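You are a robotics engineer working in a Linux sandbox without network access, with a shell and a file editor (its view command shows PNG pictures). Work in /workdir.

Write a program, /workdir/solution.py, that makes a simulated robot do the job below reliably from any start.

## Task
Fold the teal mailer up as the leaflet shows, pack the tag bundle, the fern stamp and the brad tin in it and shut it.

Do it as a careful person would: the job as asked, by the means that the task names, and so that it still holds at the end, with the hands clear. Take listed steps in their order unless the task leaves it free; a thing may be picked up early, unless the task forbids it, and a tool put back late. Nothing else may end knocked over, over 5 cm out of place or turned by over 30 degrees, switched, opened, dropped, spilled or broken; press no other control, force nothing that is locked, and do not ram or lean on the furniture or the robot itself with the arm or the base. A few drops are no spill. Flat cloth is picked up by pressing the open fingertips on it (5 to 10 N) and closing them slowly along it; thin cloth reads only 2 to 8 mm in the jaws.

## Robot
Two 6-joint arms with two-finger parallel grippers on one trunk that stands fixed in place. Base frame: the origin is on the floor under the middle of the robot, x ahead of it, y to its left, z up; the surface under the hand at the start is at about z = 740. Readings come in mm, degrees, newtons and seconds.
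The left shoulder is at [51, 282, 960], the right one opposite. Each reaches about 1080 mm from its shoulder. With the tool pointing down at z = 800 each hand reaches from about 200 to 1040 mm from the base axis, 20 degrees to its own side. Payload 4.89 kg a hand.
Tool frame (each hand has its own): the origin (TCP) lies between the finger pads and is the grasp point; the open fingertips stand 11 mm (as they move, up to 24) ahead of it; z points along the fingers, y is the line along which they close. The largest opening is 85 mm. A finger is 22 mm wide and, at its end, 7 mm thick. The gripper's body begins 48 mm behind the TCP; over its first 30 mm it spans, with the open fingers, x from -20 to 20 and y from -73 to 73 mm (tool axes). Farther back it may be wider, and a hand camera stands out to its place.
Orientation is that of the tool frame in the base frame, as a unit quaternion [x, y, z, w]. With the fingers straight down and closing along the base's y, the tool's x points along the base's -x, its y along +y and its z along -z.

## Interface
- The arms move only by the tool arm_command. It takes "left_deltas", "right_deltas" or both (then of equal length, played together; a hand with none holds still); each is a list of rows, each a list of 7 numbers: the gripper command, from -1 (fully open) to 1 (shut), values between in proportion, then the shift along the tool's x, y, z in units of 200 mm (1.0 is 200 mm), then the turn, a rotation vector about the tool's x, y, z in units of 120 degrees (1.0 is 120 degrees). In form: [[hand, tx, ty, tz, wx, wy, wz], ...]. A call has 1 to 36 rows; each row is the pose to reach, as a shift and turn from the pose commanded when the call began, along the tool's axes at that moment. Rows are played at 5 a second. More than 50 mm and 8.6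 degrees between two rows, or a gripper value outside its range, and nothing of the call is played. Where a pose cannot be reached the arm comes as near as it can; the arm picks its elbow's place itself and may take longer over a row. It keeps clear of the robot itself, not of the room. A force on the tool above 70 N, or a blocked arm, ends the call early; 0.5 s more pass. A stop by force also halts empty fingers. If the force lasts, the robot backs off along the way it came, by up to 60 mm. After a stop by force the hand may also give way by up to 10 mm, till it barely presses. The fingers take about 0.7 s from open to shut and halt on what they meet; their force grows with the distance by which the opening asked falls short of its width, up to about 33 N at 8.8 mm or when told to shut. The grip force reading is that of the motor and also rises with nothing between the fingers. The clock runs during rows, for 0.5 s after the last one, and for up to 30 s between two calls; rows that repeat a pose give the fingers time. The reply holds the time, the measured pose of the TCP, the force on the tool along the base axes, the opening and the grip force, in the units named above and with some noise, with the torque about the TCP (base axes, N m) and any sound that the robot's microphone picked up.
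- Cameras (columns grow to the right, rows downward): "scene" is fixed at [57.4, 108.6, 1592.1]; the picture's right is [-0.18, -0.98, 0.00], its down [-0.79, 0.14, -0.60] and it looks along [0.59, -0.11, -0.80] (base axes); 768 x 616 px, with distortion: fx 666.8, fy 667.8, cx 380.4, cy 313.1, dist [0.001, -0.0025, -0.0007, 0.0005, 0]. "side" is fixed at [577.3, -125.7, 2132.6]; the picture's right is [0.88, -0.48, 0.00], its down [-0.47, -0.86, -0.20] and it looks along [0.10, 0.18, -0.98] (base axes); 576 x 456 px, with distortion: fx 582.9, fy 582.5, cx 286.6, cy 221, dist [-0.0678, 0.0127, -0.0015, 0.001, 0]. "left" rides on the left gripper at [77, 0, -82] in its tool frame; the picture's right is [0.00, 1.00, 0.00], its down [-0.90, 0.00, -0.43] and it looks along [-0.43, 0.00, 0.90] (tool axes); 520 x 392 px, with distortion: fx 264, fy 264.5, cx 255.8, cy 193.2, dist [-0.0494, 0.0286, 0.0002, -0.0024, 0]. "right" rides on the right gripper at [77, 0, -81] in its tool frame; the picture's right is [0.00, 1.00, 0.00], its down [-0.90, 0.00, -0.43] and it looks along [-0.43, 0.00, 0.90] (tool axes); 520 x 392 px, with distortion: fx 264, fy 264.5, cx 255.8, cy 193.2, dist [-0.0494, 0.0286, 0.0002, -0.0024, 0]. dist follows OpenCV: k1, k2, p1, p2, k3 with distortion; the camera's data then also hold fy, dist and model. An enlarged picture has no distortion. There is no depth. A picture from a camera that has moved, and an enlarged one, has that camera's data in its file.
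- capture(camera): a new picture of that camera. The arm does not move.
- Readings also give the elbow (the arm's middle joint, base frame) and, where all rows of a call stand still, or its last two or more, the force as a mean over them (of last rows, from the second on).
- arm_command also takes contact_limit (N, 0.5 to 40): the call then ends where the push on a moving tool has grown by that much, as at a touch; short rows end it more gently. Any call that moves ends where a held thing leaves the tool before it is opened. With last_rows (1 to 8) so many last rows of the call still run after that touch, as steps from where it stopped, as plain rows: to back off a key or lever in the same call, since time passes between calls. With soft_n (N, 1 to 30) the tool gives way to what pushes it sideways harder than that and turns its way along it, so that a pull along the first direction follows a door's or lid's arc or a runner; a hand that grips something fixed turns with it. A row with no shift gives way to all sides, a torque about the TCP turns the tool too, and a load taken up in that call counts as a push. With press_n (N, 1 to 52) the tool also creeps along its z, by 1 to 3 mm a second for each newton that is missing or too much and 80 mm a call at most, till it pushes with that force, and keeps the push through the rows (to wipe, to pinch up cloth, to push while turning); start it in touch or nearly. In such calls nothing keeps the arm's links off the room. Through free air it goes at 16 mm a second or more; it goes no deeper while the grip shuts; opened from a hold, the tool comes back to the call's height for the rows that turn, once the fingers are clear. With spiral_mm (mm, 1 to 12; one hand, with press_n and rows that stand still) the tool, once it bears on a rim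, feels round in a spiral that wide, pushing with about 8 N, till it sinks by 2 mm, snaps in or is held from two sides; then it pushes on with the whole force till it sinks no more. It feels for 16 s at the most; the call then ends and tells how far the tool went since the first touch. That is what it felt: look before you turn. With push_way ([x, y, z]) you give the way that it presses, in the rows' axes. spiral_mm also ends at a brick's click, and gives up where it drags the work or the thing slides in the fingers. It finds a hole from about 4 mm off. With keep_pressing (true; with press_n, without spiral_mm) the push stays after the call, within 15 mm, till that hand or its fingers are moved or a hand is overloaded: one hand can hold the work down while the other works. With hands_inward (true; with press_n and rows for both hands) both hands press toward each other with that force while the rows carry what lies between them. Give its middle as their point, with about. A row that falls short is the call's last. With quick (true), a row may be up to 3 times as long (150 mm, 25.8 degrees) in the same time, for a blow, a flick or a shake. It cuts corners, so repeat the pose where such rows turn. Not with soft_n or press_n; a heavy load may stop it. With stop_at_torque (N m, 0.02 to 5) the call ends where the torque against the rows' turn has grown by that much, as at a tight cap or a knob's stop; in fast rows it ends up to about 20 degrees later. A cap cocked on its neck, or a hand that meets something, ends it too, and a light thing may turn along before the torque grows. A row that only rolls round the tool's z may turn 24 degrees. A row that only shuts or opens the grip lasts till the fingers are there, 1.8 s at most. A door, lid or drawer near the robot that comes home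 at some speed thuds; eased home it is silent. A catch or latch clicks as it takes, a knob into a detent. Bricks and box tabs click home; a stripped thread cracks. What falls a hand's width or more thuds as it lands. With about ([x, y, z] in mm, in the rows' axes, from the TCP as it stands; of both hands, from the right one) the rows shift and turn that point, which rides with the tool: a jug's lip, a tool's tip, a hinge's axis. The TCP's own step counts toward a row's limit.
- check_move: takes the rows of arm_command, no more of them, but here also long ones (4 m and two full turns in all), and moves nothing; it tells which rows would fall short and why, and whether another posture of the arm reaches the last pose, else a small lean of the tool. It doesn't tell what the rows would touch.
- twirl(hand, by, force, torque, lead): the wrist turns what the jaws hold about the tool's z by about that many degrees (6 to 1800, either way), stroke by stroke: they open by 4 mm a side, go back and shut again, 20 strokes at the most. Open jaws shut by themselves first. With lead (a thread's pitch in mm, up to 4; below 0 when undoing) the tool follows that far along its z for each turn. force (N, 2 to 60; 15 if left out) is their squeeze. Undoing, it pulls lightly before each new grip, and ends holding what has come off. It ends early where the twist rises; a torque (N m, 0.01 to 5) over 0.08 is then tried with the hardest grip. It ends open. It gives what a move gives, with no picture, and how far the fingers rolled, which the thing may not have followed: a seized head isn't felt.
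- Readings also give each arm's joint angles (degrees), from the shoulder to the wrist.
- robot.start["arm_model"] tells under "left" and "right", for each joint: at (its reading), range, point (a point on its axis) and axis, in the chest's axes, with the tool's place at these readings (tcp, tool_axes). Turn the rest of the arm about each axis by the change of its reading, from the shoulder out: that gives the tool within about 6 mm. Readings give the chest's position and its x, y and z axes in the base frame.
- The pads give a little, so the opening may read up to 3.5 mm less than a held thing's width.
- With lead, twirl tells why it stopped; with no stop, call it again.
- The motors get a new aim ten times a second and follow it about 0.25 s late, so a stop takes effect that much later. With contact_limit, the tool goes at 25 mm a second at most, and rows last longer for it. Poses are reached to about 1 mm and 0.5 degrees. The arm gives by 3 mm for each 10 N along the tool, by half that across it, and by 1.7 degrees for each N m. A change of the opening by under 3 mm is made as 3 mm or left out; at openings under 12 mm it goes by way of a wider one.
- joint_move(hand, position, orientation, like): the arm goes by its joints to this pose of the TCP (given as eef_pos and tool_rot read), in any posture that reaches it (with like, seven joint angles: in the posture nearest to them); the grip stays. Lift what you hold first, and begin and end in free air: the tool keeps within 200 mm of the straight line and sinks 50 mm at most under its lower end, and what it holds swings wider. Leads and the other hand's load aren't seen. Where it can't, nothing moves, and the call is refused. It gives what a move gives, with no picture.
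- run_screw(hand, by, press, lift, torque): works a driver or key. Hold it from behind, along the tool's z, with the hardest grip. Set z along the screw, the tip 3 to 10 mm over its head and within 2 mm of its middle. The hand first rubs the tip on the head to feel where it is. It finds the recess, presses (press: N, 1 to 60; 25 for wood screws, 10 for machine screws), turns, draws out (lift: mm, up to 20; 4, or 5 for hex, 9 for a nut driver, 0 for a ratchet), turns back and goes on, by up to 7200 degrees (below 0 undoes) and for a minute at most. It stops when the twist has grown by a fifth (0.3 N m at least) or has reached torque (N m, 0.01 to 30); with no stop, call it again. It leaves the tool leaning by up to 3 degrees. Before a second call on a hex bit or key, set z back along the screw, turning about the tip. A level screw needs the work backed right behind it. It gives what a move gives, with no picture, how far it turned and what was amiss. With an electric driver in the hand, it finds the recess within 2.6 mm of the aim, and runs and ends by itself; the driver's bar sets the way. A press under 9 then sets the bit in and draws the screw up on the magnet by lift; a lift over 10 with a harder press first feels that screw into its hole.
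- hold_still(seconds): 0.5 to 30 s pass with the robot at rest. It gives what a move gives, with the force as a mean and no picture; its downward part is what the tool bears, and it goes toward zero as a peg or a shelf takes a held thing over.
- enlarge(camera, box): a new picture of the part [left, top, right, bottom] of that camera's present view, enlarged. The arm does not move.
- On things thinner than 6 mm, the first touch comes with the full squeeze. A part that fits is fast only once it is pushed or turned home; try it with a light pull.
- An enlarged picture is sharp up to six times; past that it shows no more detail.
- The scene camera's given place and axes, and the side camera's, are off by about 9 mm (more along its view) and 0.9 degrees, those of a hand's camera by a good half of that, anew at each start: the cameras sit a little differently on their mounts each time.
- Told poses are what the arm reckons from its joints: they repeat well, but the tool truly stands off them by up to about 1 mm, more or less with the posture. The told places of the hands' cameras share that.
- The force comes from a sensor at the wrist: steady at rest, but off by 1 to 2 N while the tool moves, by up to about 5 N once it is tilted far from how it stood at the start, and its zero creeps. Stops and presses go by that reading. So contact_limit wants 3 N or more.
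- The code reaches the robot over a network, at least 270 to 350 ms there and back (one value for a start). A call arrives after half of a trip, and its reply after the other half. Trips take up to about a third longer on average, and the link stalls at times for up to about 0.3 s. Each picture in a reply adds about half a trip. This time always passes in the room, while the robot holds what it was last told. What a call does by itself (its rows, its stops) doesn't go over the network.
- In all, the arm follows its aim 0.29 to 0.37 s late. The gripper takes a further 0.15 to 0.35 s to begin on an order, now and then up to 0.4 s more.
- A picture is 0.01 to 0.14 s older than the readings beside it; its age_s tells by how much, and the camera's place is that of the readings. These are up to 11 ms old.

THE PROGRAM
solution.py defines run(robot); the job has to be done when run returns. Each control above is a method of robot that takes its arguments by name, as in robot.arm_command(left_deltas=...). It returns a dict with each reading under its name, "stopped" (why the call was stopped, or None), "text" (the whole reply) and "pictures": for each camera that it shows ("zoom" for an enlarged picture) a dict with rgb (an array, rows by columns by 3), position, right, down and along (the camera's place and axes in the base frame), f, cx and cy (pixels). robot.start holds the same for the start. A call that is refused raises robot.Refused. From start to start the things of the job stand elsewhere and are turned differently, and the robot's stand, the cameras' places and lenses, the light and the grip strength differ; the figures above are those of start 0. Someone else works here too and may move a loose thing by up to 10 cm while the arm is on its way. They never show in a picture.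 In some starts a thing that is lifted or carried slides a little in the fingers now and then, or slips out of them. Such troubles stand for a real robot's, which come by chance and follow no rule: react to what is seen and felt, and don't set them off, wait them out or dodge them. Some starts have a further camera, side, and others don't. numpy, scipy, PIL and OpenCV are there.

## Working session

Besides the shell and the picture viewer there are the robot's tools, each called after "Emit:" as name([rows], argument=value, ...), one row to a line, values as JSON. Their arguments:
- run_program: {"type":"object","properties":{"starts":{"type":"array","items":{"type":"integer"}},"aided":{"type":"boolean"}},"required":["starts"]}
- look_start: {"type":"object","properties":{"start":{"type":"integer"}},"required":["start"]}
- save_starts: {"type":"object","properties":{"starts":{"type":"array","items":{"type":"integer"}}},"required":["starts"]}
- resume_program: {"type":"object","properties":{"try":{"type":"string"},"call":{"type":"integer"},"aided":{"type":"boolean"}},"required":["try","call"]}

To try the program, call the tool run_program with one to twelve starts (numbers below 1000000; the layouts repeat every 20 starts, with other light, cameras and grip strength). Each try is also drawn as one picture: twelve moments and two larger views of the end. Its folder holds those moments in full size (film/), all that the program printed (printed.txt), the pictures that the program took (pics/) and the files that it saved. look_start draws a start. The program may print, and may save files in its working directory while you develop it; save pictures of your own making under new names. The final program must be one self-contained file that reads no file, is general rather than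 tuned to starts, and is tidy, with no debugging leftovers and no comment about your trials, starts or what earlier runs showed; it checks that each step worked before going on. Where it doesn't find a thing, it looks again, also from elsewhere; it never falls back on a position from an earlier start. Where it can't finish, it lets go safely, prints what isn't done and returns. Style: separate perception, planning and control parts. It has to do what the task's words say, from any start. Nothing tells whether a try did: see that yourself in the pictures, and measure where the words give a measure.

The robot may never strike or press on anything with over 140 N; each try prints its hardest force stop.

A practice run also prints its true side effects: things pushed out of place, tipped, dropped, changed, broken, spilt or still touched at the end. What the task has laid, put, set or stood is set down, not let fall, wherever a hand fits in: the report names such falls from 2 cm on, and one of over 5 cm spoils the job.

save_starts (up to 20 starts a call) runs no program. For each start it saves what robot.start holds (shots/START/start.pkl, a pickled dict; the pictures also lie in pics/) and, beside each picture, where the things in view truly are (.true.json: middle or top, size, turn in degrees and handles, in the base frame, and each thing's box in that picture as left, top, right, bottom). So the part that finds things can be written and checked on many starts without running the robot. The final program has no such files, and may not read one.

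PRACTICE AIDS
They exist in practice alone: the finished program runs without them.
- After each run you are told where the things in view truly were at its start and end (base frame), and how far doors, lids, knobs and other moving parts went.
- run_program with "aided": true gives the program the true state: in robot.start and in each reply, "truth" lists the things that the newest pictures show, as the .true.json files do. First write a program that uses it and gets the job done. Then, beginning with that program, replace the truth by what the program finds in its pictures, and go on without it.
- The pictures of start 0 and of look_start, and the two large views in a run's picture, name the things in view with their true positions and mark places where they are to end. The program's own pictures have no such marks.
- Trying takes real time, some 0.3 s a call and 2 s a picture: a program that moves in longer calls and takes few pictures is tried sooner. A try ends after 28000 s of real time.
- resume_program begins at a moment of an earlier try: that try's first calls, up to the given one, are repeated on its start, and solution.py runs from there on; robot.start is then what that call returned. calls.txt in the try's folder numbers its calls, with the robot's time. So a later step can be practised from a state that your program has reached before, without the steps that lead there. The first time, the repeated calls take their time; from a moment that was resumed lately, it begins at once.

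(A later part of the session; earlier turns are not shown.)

```bash
cd /workdir; ls; ls dev dev/parts runs | head -120; wc dev/parts/*
```

```text
dev
log.txt
pics
runs
shots
solution.py
start0
tmp
dev:
build.py
e1.py
e10.py
e11.py
e12.py
e13.py
e14.py
e15.py
e16.py
e17.py
e18.py
e19.py
e2.py
e20.py
e21.py
e22.py
e23.py
e24.py
e25.py
e26.py
e3.py
e4.py
e5.py
e6.py
e7.py
e8.py
e9.py
kin0.py
last.sh
lib0.py
load.py
mk.sh
model0.py
ortho.py
parts
parts_old
steps0.py
steps1.py
steps2.py
steps3.py
wrap.py

dev/parts:
p1_geometry.py
p2_perception.py
p3_planning.py
p4_control.py
p5_job.py

runs:
002_start7
003_start7
004_start13
005_start13
006_start0
007_start0
008_start0
009_start0
010_start0
011_start0
012_start0
013_start0
014_start0
015_start0
016_start0
017_start0
018_start0
019_start0
020_start0
021_start0
022_start0
023_start17
024_start16
025_start16
026_start16
027_start13
028_start13
029_start13
030_start13
031_start13
032_start13
033_start13
034_start13
035_start13
036_start13
037_start13
038_start13
039_start13
040_start13
041_start13
042_start16
043_start13
  438  2316 17465 dev/parts/p1_geometry.py
  328  2019 17284 dev/parts/p2_perception.py
  664  3323 27483 dev/parts/p3_planning.py
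  214  1081  9851 dev/parts/p4_control.py
  274  1151 12518 dev/parts/p5_job.py
 1918  9890 84601 total
```

```bash
cd /workdir; cat runs/043_start13/log.txt | cut -c1-260 | head -150
```

```text
survey #22 t=96 err [-0.4 -0.5] 0.2 
   mounts {'left': array([ 0.4, -0.2,  0.2, -3.7, -2.5,  7. ]), 'right': array([-0. ,  0.3, -0. , -4.1,  1.5,  2.7]), 'scene': array([-0.2, -0.9, -0.3, -6.9, -2.4,  9. ]), 'side': array([ 0.6,  0.2, -0. , -2.8, -3.4, -1.8])}
crease the right back ear [right slack 30] #22 real=94
   aim moved=0.1 ov=0.98 #28 t=136 err [-0.3 -0.5] 0.2 
   aim moved=0.3 ov=0.97 #34 t=142 err [-0.2 -0.4] 0.2 
   #51 STOP stopped in row 4 (left hand): the held thing left the tool; the commanded pose is now the measured one
  inspect ov=0.96 #58 t=194 err [-0.4 -0.5] 0.2 beR=89/89
slide to [-213.4  -99.5   10.8] [left slack 30] #58 real=159
   #59 left hand out of reach, approached as far as the arm can: row 13 (row 13: the arm would meet the other arm; short by 7.0 mm and 1.0 degrees)
trouble with 'slide the mailer': the left hand fell short of its goal
  inspect ov=0.96 #65 t=220 err [-0.5 -0.6] 0.2 beR=89/89
slide to [-192.8 -116.6    2.9] [left slack 30] #65 real=185
   #66 left hand out of reach, approached as far as the arm can: row 14 (row 14: the arm would meet the other arm; short by 22.0 mm and 2.0 degrees)
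trouble with 'slide the mailer': the left hand fell short of its goal
  inspect ov=0.96 #72 t=248 err [-0.4 -0.6] 0.2 beR=89/89
slide to [-213.3 -107.6   -0.2] [left slack 30] #72 real=209
   #73 left hand out of reach, approached as far as the arm can: row 14 (row 14: the arm would meet the other arm; short by 22.0 mm and 2.0 degrees)
trouble with 'slide the mailer': the left hand fell short of its goal
  inspect ov=0.96 #79 t=275 err [-0.4 -0.5] 0.2 beR=89/89
slide to [-216.8  -91.2   11.6] [right slack 30] #79 real=236
   aim moved=0.3 ov=0.97 #86 t=311 err [-0.6 -0.3] 0.2 
  inspect ov=0.96 #99 t=352 err [-0.8 -0.5] 0.1 beR=89/90
fold the front wall up [right slack 30] #99 real=266
   aim moved=0.6 ov=0.97 #106 t=376 err [-0.7  0.1] 0.1 
   aim moved=0.7 ov=0.98 #112 t=382 err [-0.8  0.2] 0.1 
   #129 STOP stopped in row 4 (left hand): the held thing left the tool; the commanded pose is now the measured one
  inspect ov=0.94 #137 t=468 err [-0.8 -0.9] -0.0 F=86/86 feL=0/-9 feR=0/-9 beR=89/89
fold the right front ear in [right slack 30] #137 real=332
   aim moved=0.3 ov=0.96 #143 t=481 err [-0.5 -0.9] -0.1 
   aim moved=0.6 ov=0.97 #149 t=488 err [-0.5 -0.7] -0.1 
   #158 STOP stopped in row 4 (left hand): the held thing left the tool; the commanded pose is now the measured one
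  inspect ov=0.94 #165 t=537 err [-0.9 -0.8] 0.0 F=86/81 feL=0/-9 feR=89/88 beR=89/89
fold the left front ear in [left slack 30] #165 real=374
   aim moved=0.5 ov=0.94 #173 t=567 err [-1.3 -0.4] 0.0 
   aim moved=0.5 ov=0.95 #179 t=573 err [-1.1 -0.3] 0.0 
   #188 STOP stopped in row 4 (right hand): the held thing left the tool; the commanded pose is now the measured one
  inspect ov=0.94 #196 t=637 err [-0.5 -0.5] -0.0 F=86/82 feL=87/87 feR=89/88 beR=89/89
crease the left back ear [left slack 30] #196 real=432
   aim moved=0.6 ov=0.96 #203 t=659 err [-0.7 -0.1] -0.0 
   aim moved=0.6 ov=0.97 #209 t=666 err [-0.6  0.1] 0.0 
   #225 STOP stopped in row 4 (right hand): the held thing left the tool; the commanded pose is now the measured one
  inspect ov=0.93 #233 t=725 err [-0.3 -0.5] -0.0 F=86/82 feL=87/87 beL=88/89 feR=89/88 beR=89/89
raise the back wall and roll a side wall in [left slack 28] #233 real=484
   aim moved=0.5 ov=0.96 #240 t=744 err [-0.2 -0.4] -0.2 
   aim moved=0.6 ov=0.95 #246 t=750 err [-0.2 -0.2] -0.2 
   #263 STOP stopped in row 4 (right hand): the held thing left the tool; the commanded pose is now the measured one
   aim moved=2.1 ov=0.96 #269 t=799 err [-0.2  0.7] -0.3 F=86/82 B=88/88 feL=87/87 beL=88/90 feR=89/88 beR=89/89
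   aim moved=2.7 ov=0.95 #287 t=830 err [-0.6  0.2] -0.7 F=86/82 B=88/90 feL=87/88 beL=88/90 feR=89/88 beR=89/89 oR=31/34 tR=0/4 iR=7/6
  inspect ov=0.94 #318 t=902 err [-0.4 -0.5] 0.2 F=86/82 B=44/44 feL=87/87 beL=88/89 feR=89/87 beR=89/89 oR=49/49 tR=45/27 iR=90/74
slide to [-215.1  -88.7  -47.7] [left slack 30] #318 real=624
   aim moved=0.6 ov=0.94 #324 t=922 err [-0.6 -0. ] 0.3 
  inspect ov=0.94 #337 t=966 err [0.9 0.4] 0.1 F=86/86 B=44/43 feL=87/87 beL=88/89 feR=89/87 beR=89/89 oR=49/49 tR=45/27 iR=90/74
raise the back wall and roll a side wall in [right slack 26] #337 real=656
   aim moved=1.4 ov=0.96 #344 t=986 err [ 0.3 -0.4] -0.1 
   aim moved=1.3 ov=0.94 #350 t=993 err [ 0.4 -0.2] -0.1 
   #355 STOP stopped in row 4 (left hand): the held thing left the tool; the commanded pose is now the measured one
   aim moved=14.5 ov=0.82 #361 t=1014 err [-0.5 49.9] 5.0 F=86/86 B=87/20 feL=87/87 beL=88/88 feR=89/97 beR=89/88 oR=49/47 tR=45/25 iR=90/96
   aim moved=139.7 ov=0.88 #379 t=1046 err [30.7 87.9] -46.2 F=86/87 B=87/18 feL=87/87 beL=88/88 oL=2/35 tL=0/6 iL=6/2 feR=89/126 beR=89/88 oR=49/47 tR=45/27 iR=90/95
trouble with 'raise the back wall and roll a side wall in': the mailer has moved
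  inspect ov=0.71 #389 t=1075 err [15.8 81. ] -44.6 F=86/86 B=77/29 feL=87/87 beL=88/88 oL=2/31 tL=90/6 iL=90/2 feR=89/88 beR=89/87 oR=49/49 tR=45/27 iR=90/74
slide to [-191.7  -72.5  -32.5] [left slack 30] #389 real=735
   aim moved=145.1 ov=0.74 #398 t=1116 err [-22.3 113.2] -92.2 
trouble with 'slide the mailer': the mailer has moved
  inspect ov=0.66 #407 t=1149 err [-17.3 115.8] -89.8 F=86/86 B=77/29 feL=87/87 beL=88/88 oL=2/31 tL=90/6 iL=90/2 feR=89/88 beR=89/87 oR=49/49 tR=45/27 iR=90/74
raise the back wall and roll a side wall in [left slack 5] #407 real=766
   aim moved=14.1 ov=0.82 #414 t=1182 err [-27.4 118.8] -87.0 
   aim moved=25.0 ov=0.94 #420 t=1189 err [-26.3  95.8] -90.8 
trouble with 'raise the back wall and roll a side wall in': the mailer has moved
   #422 STOP stopped in row 4 (right hand): the held thing left the tool; the commanded pose is now the measured one
  inspect ov=0.70 #430 t=1218 err [-32.2  81.1] -95.0 F=86/80 B=49/28 feL=87/81 beL=88/88 oL=2/32 tL=90/6 iL=90/2 feR=89/88 beR=89/87 oR=53/49 tR=30/27 iR=55/73
slide to [-245.8  -41.   -49. ] [left slack 30] #430 real=812
   #432 left hand out of reach, approached as far as the arm can: row 4 (row 4: the arm would meet the other arm; short by 6.0 mm and 6.0 degrees)
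trouble with 'slide the mailer': the left hand fell short of its goal
  inspect ov=0.68 #439 t=1251 err [-32.   79.7] -94.7 F=86/80 B=49/28 feL=87/81 beL=88/88 oL=2/32 tL=90/6 iL=90/2 feR=89/88 beR=89/87 oR=53/49 tR=30/27 iR=55/73
slide to [-224.2  -60.9  -49.5] [left slack 30] #439 real=830
   #441 left hand out of reach, approached as far as the arm can: row 8 (row 8: the arm would meet the other arm; short by 4.0 mm and 4.0 degrees)
   aim moved=6.1 ov=0.80 #446 t=1274 err [-28.6  81.1] -93.5 
trouble with 'slide the mailer': the left hand closed to 0.0 mm, which is not the card
  inspect ov=0.68 #456 t=1298 err [-32.5  80.3] -95.1 F=86/80 B=49/28 feL=87/81 beL=88/88 oL=2/32 tL=90/6 iL=90/2 feR=89/88 beR=89/87 oR=53/49 tR=30/27 iR=55/73
slide to [-250.   -49.6  -48.7] [left slack 30] #456 real=856
   aim moved=6.7 ov=0.80 #463 t=1321 err [-29.1  81.7] -93.5 
trouble with 'slide the mailer': the left hand closed to 0.0 mm, which is not the card
  inspect ov=0.68 #473 t=1345 err [-33.1  80.7] -95.5 F=86/80 B=49/28 feL=87/81 beL=88/88 oL=2/32 tL=90/6 iL=90/2 feR=89/88 beR=89/87 oR=53/49 tR=30/27 iR=55/73
slide to [-238.1  -48.8  -47.6] [left slack 30] #473 real=884
   aim moved=7.8 ov=0.80 #480 t=1368 err [-29.2  81.2] -93.6 
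trouble with 'slide the mailer': the left hand closed to 0.0 mm, which is not the card
  inspect ov=0.68 #490 t=1392 err [-31.7  80.7] -94.6 F=86/80 B=49/28 feL=87/81 beL=88/88 oL=2/32 tL=90/6 iL=90/2 feR=89/88 beR=89/87 oR=53/49 tR=30/27 iR=55/73
slide to [-251.9  -34.9  -49.6] [left slack 30] #490 real=911
   aim moved=4.9 ov=0.80 #497 t=1415 err [-28.9  81.5] -93.6 
trouble with 'slide the mailer': the left hand closed to 0.0 mm, which is not the card
  inspect ov=0.68 #507 t=1439 err [-31.8  80.6] -94.6 F=86/80 B=49/28 feL=87/81 beL=88/88 oL=2/32 tL=90/6 iL=90/2 feR=89/88 beR=89/87 oR=53/49 tR=30/27 iR=55/73
slide to [-274.   -49.9  -42.3] [left slack 30] #507 real=938
   aim moved=4.9 ov=0.80 #514 t=1462 err [-28.9  81.2] -93.6 
trouble with 'slide the mailer': the left hand closed to 0.0 mm, which is not the card
  inspect ov=0.68 #524 t=1485 err [-33.2  80.2] -95.7 F=86/80 B=49/28 feL=87/81 beL=88/88 oL=2/32 tL=90/6 iL=90/2 feR=89/88 beR=89/87 oR=53/49 tR=30/27 iR=55/73
ENDED Lost("'None' keeps failing")
```

```bash
cd /workdir; cat dev/parts/p1_geometry.py
```

```text
"""Fold a roll-end mailer from its flat blank, pack three things in it and shut it.

Parts: geometry (the mailer, the robot, the room), perception, planning, control, and the job.
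Lengths are in mm, angles in degrees, forces in N.

The mailer's frame has its origin under the middle of the base panel, u to the right, v toward the
lid and z up.  A `side` is -1 for the mailer's left and +1 for its right.
"""
import itertools
import re
from collections import Counter
from dataclasses import dataclass, field, replace
from functools import cached_property

import cv2
import numpy as np
from scipy import ndimage
from scipy.optimize import least_squares
from scipy.sparse.csgraph import dijkstra
from scipy.spatial.distance import cdist
from scipy.spatial.transform import Rotation

# ======================================================================================
# Geometry
# ======================================================================================

TABLE_Z = 740.0
HANDS = ("left", "right")
SIDES = (-1, 1)
U, V, UP = np.eye(3)


class Trouble(Exception):
    """A step did not go as planned."""


def other(hand):
    return "left" if hand == "right" else "right"


def unit(vector):
    return np.asarray(vector, float) / np.linalg.norm(vector)


def sin(degrees):
    return np.sin(np.radians(degrees))


def cos(degrees):
    return np.cos(np.radians(degrees))


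def wrap(degrees):
    return (degrees + 180.0) % 360.0 - 180.0


def heading(degrees):
    return np.array([cos(degrees), sin(degrees), 0.0])


def turn(axis, degrees):
    """Rotation matrix about a unit axis."""
    x, y, z = axis
    cross = np.array([[0.0, -z, y], [z, 0.0, -x], [-y, x, 0.0]])
    return np.eye(3) + sin(degrees) * cross + (1 - cos(degrees)) * cross @ cross


def leaning(toward, degrees):
    """The upright direction, tipped toward a level direction."""
    return UP * cos(degrees) + np.asarray(toward, float) * sin(degrees)


def outside_by(points, outline):
    """How far 2-D points lie outside a convex outline (below 0 inside)."""
    outline = np.asarray(outline, float)
    along = np.roll(outline, -1, axis=0) - outline
    offset = points[..., None, :] - outline
    share = np.clip((offset * along).sum(-1) / (along * along).sum(-1), 0, 1)
    distance = np.linalg.norm(offset - share[..., None] * along, axis=-1).min(-1)
    hand = offset[..., 0] * along[:, 1] - offset[..., 1] * along[:, 0]
    return np.where((hand > 0).all(-1) | (hand < 0).all(-1), -distance, distance)


def rectangle(left, near, right, far):
    return [(left, near), (right, near), (right, far), (left, far)]


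class Frame:
    """Axes (as columns) and an origin, both in the base frame."""

    def __init__(self, axes, origin):
        self.axes, self.origin = axes, origin

    def point(self, local):
        return self.origin + np.asarray(local, float) @ self.axes.T

    def vector(self, local):
        return np.asarray(local, float) @ self.axes.T

    def local(self, point):
        return (np.asarray(point, float) - self.origin) @ self.axes


@dataclass(frozen=True)
class Place(Frame):
    """A frame that lies on the table."""
    x: float
    y: float
    yaw: float

    @cached_property
    def axes(self):
        return turn(UP, self.yaw)

    @cached_property
    def origin(self):
        return np.array([self.x, self.y, TABLE_Z])

    def at(self, place):
        return replace(self, x=place.x, y=place.y, yaw=place.yaw)

    def place(self, x, y, yaw):
        """The place that has these coordinates in this frame."""
        return Place(*self.point((x, y, 0))[:2], wrap(self.yaw + yaw))

    def distance(self, place):
        """How far apart two places are, a degree counting as two millimetres."""
        return np.hypot(self.x - place.x, self.y - place.y) + 2 * abs(wrap(self.yaw - place.yaw))


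# ---- the mailer ----------------------------------------------------------------------

CARD = 3.0
HALF_DEPTH = 51.5
WALL = 67.0
LID = 99.8
EAR_HINGE = 85.0
EAR = 47.0
SIDE_HINGE = 88.2
WALL_TOP = 6.9
INNER_WALL = 65.3
WING_HINGE = 77.0
LID_HINGE = np.array([0.0, HALF_DEPTH, WALL + CARD / 2])


@dataclass(frozen=True)
class Panel:
    """A stiff part of the blank: the panel it hangs on, its hinge and its outline, all as laid flat."""
    parent: object
    hinge: tuple
    outward: tuple
    outline: list


def blank_panels():
    def mirrored(outline, su, sv=1):
        return [(su * u, sv * v) for u, v in outline]

    tuck = [(71.5, 218.3), (71.5, 256), (65, 271.5), (49.5, 278)]
    ear = [(85, 55.2), (131.5, 55.2), (131.5, 101), (108, 115.5), (85, 116)]
    wing = [(77, 122), (85, 122), (112, 138), (134, 164), (134, 191), (77, 211)]
    inner = [(162.1, -48.9), (227.4, -46), (227.4, 46), (162.1, 48.9)]
    panels = {
        "base": Panel(None, (0, 0), (0, 1), rectangle(-88.2, -51.5, 88.2, 51.5)),
        "front": Panel("base", (0, -51.5), (0, -1), rectangle(-85, -118.4, 85, -51.5)),
        "back": Panel("base", (0, 51.5), (0, 1), rectangle(-85, 51.5, 85, 118.5)),
        "lid": Panel("back", (0, 118.5), (0, 1), rectangle(-77, 118.5, 77, 218.3)),
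        "tuck": Panel("lid", (0, 218.3), (0, 1), tuck + mirrored(tuck[::-1], -1)),
    }
    for s in SIDES:
        out = (s, 0)
        panels["front ear", s] = Panel("front", (s * 85, 0), out, mirrored(ear, s, -1))
        panels["back ear", s] = Panel("back", (s * 85, 0), out, mirrored(ear, s))
        panels["wing", s] = Panel("lid", (s * 77, 0), out, mirrored(wing, s))
        panels["outer", s] = Panel("base", (s * 88.2, 0), out, mirrored(rectangle(88.2, -52.9, 155.2, 52.9), s))
        panels["top", s] = Panel(("outer", s), (s * 155.2, 0), out, mirrored(rectangle(155.2, -50, 162.1, 50), s))
        panels["inner", s] = Panel(("top", s), (s * 162.1, 0), out, mirrored(inner, s))
    return panels


PANELS = blank_panels()
OUTLINES = {name: np.column_stack([p.outline, np.zeros(len(p.outline))]) for name, p in PANELS.items()}


@dataclass(frozen=True)
class Mailer(Place):
    """Where the mailer lies and how far its hinges are folded (0 where not named)."""
    angles: dict = field(default_factory=dict)

    def angle(self, name):
        return self.angles.get(name, 0.0)

    def folded(self, angles):
        return replace(self, angles={**self.angles, **angles})

    @cached_property
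    def panels(self):
        """For each panel the frame in which its mid-plane has the coordinates of the flat blank."""
        frames = {None: Frame(self.axes, self.origin + UP * CARD / 2)}
        for name, panel in PANELS.items():
            frames[name] = parent = frames[panel.parent]
            if self.angle(name):
                fold = turn((panel.outward[1], -panel.outward[0], 0.0), self.angle(name))
                hinge = np.array([*panel.hinge, 0.0])
                frames[name] = Frame(parent.axes @ fold, parent.point(hinge - fold @ hinge))
        del frames[None]
        return frames

    def corners(self):
        return np.vstack([frame.point(OUTLINES[name]) for name, frame in self.panels.items()])

    def clearance(self, balls):
        """How far each ball is from the panels that stand up from the table."""
        gap = np.full(balls.shape[:-1], np.inf)
        for name, frame in self.panels.items():
            if frame.point(OUTLINES[name])[:, 2].max() > TABLE_Z + 10:
                local = frame.local(balls[..., :3])
                nearest = np.clip(local, OUTLINES[name].min(0), OUTLINES[name].max(0))
                gap = np.minimum(gap, np.linalg.norm(local - nearest, axis=-1) - CARD / 2 - balls[..., 3])
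        return gap


# ---- the things to pack, and the room ------------------------------------------------

@dataclass(frozen=True)
class Item:
    """A thing to pack: its size, the coloured patches of its top, and where it goes in the mailer."""
    size: tuple
    patches: list
    spot: tuple
    lean: float
    round: bool = False

    @property
    def outline(self):
        return rectangle(-self.size[0] / 2, -self.size[1] / 2, self.size[0] / 2, self.size[1] / 2)


ITEMS = {
    "tag bundle": Item((90, 44, 16), [("buff", [(-45, -12), (-34, -22), (-7, -22), (-7, 22), (-34, 22), (-45, 12)]),
                                      ("pink", rectangle(-7, -22, 27, 22)), ("buff", rectangle(27, -22, 45, 22))],
                       spot=(14, 2.5, 90), lean=12),
    "fern stamp": Item((46, 32, 17), [("buff", rectangle(-23, -16, 23, 16))], spot=(-14, 27, 0), lean=22),
    "brad tin": Item((44, 44, 16), [("purple", [19.5 * heading(a)[:2] for a in range(0, 360, 20)])],
                     spot=(-14, -17, 0), lean=3, round=True),
}

TABLE_OUTLINE = rectangle(-435, -265, 435, 265)
LEAFLET_SIZE, LEAFLET_SLOPE = (420, 305), 60


def solid(frame, faces):
    """A convex body, from the outward normal and the offset of each of its faces in a frame."""
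    normals = frame.vector([normal for normal, _ in faces])
    return normals, np.array([offset for _, offset in faces]) + normals @ frame.origin


def block(frame, half_x, half_y, top):
    return solid(frame, [(U, half_x), (-U, half_x), (V, half_y), (-V, half_y), (UP, top)])


@dataclass(frozen=True)
class Scene:
    """What is known of the room. The table's y points to the wall behind it, the leaflet's y to its back.

    `items` holds the places of the things that lie on the table, `packed` the names of those in the tray.
    """
    table: Place = None
    leaflet: Place = None
    mailer: Mailer = None
    items: dict = field(default_factory=dict)
    packed: frozenset = frozenset()

    @cached_property
    def solids(self):
        solids = [block(Place(0, 0, 0), 160, 520, 65)]
        solids += [block(place, ITEMS[name].size[0] / 2, ITEMS[name].size[1] / 2, ITEMS[name].size[2])
                   for name, place in self.items.items()]
        if self.table:
            right, back = TABLE_OUTLINE[2]
            wall, door = solid(self.table, [(-V, -back)]), solid(self.table, [(-V, 60 - back), (U, -right - 300)])
            bench = solid(self.table, [(-U, -right - 80), (UP, 260)])
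            leaflet = solid(self.leaflet, [(U, LEAFLET_SIZE[0] / 2), (-U, LEAFLET_SIZE[0] / 2), (-V, 0),
                                           (leaning(-V, LEAFLET_SLOPE), 0), (UP, LEAFLET_SIZE[1] * sin(LEAFLET_SLOPE))])
            solids += [wall, door, bench, leaflet]
        return solids

    def clearance(self, balls):
        """How far each ball is from the furniture and the loose items."""
        gaps = [(balls[..., :3] @ normals.T - offsets).max(-1) for normals, offsets in self.solids]
        return np.min(gaps, axis=0) - balls[..., 3]

    def on_table(self, points):
        """How far points lie within the table's edges."""
        return -outside_by(self.table.local(points)[..., :2], TABLE_OUTLINE)

    def without(self, item):
        return replace(self, items={name: place for name, place in self.items.items() if name != item})


# ---- the robot -----------------------------------------------------------------------

OPEN = 85.0
SHOULDER = np.array([60.0, -420.0, 960.0])
UPPER_ARM, FOREARM, WRIST_OFFSET, WRIST_DROP, TOOL_LENGTH = 425.0, 392.0, 134.0, 100.0, 242.0
JOINT_LOW = np.array([-170.0, -95, 2, -66, 12, -175])
JOINT_HIGH = np.array([170.0, 112, 164, 273, 168, 175])
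MIRROR = np.array([1.0, -1.0, 1.0])
HAND_CAMERA = np.array([77.0, 0.0, -82.0])


def finger_reach(opening):
    """How far the fingertips stand ahead of the TCP."""
    return 24.0 - (57.2 - np.sqrt(57.2 ** 2 - ((opening - 10.0) / 2) ** 2)) * 13 / 14


@dataclass(frozen=True, eq=False)
class Pose:
    """A tool pose in the base frame, with the opening of the fingers."""
    position: np.ndarray
    axes: np.ndarray
    opening: float

    def moved(self, shift):
        return replace(self, position=self.position + shift)

    def drawn_back(self, distance):
        return self.moved(-distance * self.axes[:, 2])

    def opened(self, opening):
        return replace(self, opening=opening)

    def tips(self):
        return self.position + self.axes[:, 2] * finger_reach(self.opening)

    def toward(self, goal, share):
        spin = Rotation.from_matrix(self.axes.T @ goal.axes).as_rotvec()
        return Pose(self.position + (goal.position - self.position) * share,
                    self.axes @ Rotation.from_rotvec(spin * share).as_matrix(), goal.opening)

    def angle_to(self, goal):
        return np.degrees(np.arccos(np.clip((np.trace(self.axes.T @ goal.axes) - 1) / 2, -1, 1)))


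def tool_at(frame, tips, back, across, opening, flip=1, finger=0):
    """The pose whose fingertips lie at `tips`, given like the directions in `frame`.

    The hand stands off along `back` and closes along `across`; flip = -1 turns it half round.
    With finger = +1 or -1 the pad on that side of `across` is put there, not the middle of the two.
    """
    z = -unit(back)
    y = unit(across - z * (z @ across))
    position = np.asarray(tips, float) - finger * opening / 2 * y - finger_reach(opening) * z
    y = y * flip
    x = np.array([y[1] * z[2] - y[2] * z[1], y[2] * z[0] - y[0] * z[2], y[0] * z[1] - y[1] * z[0]])
    return Pose(frame.point(position), frame.axes @ np.column_stack([x, y, z]), opening)


def dot(a, b):
    return (a * b).sum(-1)


def arm_plane(swing):
    """The level directions along and across the plane that the arm bends in."""
    zero = np.zeros_like(swing)
    return np.stack([cos(swing), sin(swing), zero], -1), np.stack([-sin(swing), cos(swing), zero], -1)


def inverse_kinematics(hand, poses):
    """Joint angles with the elbow up, one row a pose; NaN where it is out of reach."""
    mirror = MIRROR if hand == "left" else np.ones(3)
    position = np.array([p.position for p in poses]) * mirror
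    x, z = (np.array([p.axes[:, k] for p in poses]) * mirror for k in (0, 2))
    wrist = position - TOOL_LENGTH * z - SHOULDER
    with np.errstate(invalid="ignore"):
        swing = np.degrees(np.arctan2(wrist[:, 1], wrist[:, 0])
                           - np.arcsin(WRIST_OFFSET / np.hypot(wrist[:, 0], wrist[:, 1])))
        along, across = arm_plane(swing)
        pitch = np.arctan2(-dot(z, along), -z[:, 2])
        drop = along * np.cos(pitch)[:, None] - UP * np.sin(pitch)[:, None]
        out, up = dot(wrist - WRIST_DROP * drop, along), (wrist - WRIST_DROP * drop)[:, 2]
        elbow = np.arccos((out ** 2 + up ** 2 - UPPER_ARM ** 2 - FOREARM ** 2) / (2 * UPPER_ARM * FOREARM))
        lift = np.arctan2(out, up) - np.arctan2(FOREARM * np.sin(elbow), UPPER_ARM + FOREARM * np.cos(elbow))
        tilt = np.arccos(np.clip(dot(z, across), -1, 1))
    roll = np.arctan2(dot(np.cross(-drop, x), z), dot(-drop, x))
    return np.column_stack([swing, np.degrees(np.column_stack([lift, elbow, lift + elbow - pitch, tilt, roll]))])


def forward_kinematics(hand, joints):
    """Tool positions and axes, and balls (x, y, z, radius) that cover the arm, one set a row of joints."""
    along, across = arm_plane(joints[:, 0])
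    lift, bend, wrist_bend, tilt, roll = (joints[:, k, None] for k in range(1, 6))
    elbow = SHOULDER + UPPER_ARM * (sin(lift) * along + cos(lift) * UP)
    wrist1 = elbow + FOREARM * (sin(lift + bend) * along + cos(lift + bend) * UP)
    pitch = lift + bend - wrist_bend
    drop = along * cos(pitch) - UP * sin(pitch)
    z = across * cos(tilt) - (UP * cos(pitch) + along * sin(pitch)) * sin(tilt)
    x = -drop * cos(roll) - np.cross(z, drop) * sin(roll)
    wrist2 = wrist1 + WRIST_OFFSET * across
    wrist3 = wrist2 + WRIST_DROP * drop
    links = [(SHOULDER + 138 * across, elbow + 138 * across, 58, 6), (elbow + 150 * across, elbow, 58, 3),
             (elbow + 7 * across, wrist1 + 7 * across, 42, 8), (wrist1 - 15 * across, wrist2, 42, 4),
             (wrist2 - 20 * drop, wrist3, 42, 4), (wrist3 - 20 * z, wrist3 + 100 * z, 42, 4)]
    mirror = MIRROR if hand == "left" else np.ones(3)
    centres = np.concatenate([np.linspace(a, b, n, axis=1) for a, b, _, n in links], 1) * mirror
    radii = np.broadcast_to(np.concatenate([np.full(n, r) for _, _, r, n in links]), centres.shape[:2])
    x, z = x * mirror, z * mirror
    return (wrist3 * mirror + TOOL_LENGTH * z, np.stack([x, np.cross(z, x), z], -1),
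            np.concatenate([centres, radii[..., None]], -1))


FINGER_BALLS = 14


def hand_balls(opening, load):
    """Balls in the tool frame that cover the hand and a held thing that is `load` long.

    The last FINGER_BALLS cover that thing, the fingers and their links.
    """
    tip, half, spread = finger_reach(opening), opening / 2, opening / OPEN
    balls = [(0, 0, -120, 40), (78, 0, -97, 25), (52, 0, -114, 13), (-38, 0, -104, 20)]
    for s in SIDES:
        balls += [(0, s * (half + 4), tip - 9, 10), (0, s * (half + 6), tip - 26, 12),
                  (0, s * (half + 17), tip - 48, 15), (0, s * (38 + 20 * spread), -45 - 10 * spread, 16),
                  (0, s * (48 + 9 * spread), -65 - 12 * spread, 17), (0, s * 20, -75, 24),
                  (s * (load / 2 - 18), 0, 12, 22) if load else balls[0]]
    return np.array(balls, float)


def body_balls(hand, joints, openings, load=0):
    """Balls that cover arm and hand, one set a row of joints."""
    position, axes, arm = forward_kinematics(hand, joints)
    shapes = {opening: hand_balls(opening, load) for opening in set(openings)}
    balls = np.array([shapes[opening] for opening in openings])
    balls[..., :3] = balls[..., :3] @ axes.transpose(0, 2, 1) + position[:, None]
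    return np.concatenate([arm, balls], 1)
```

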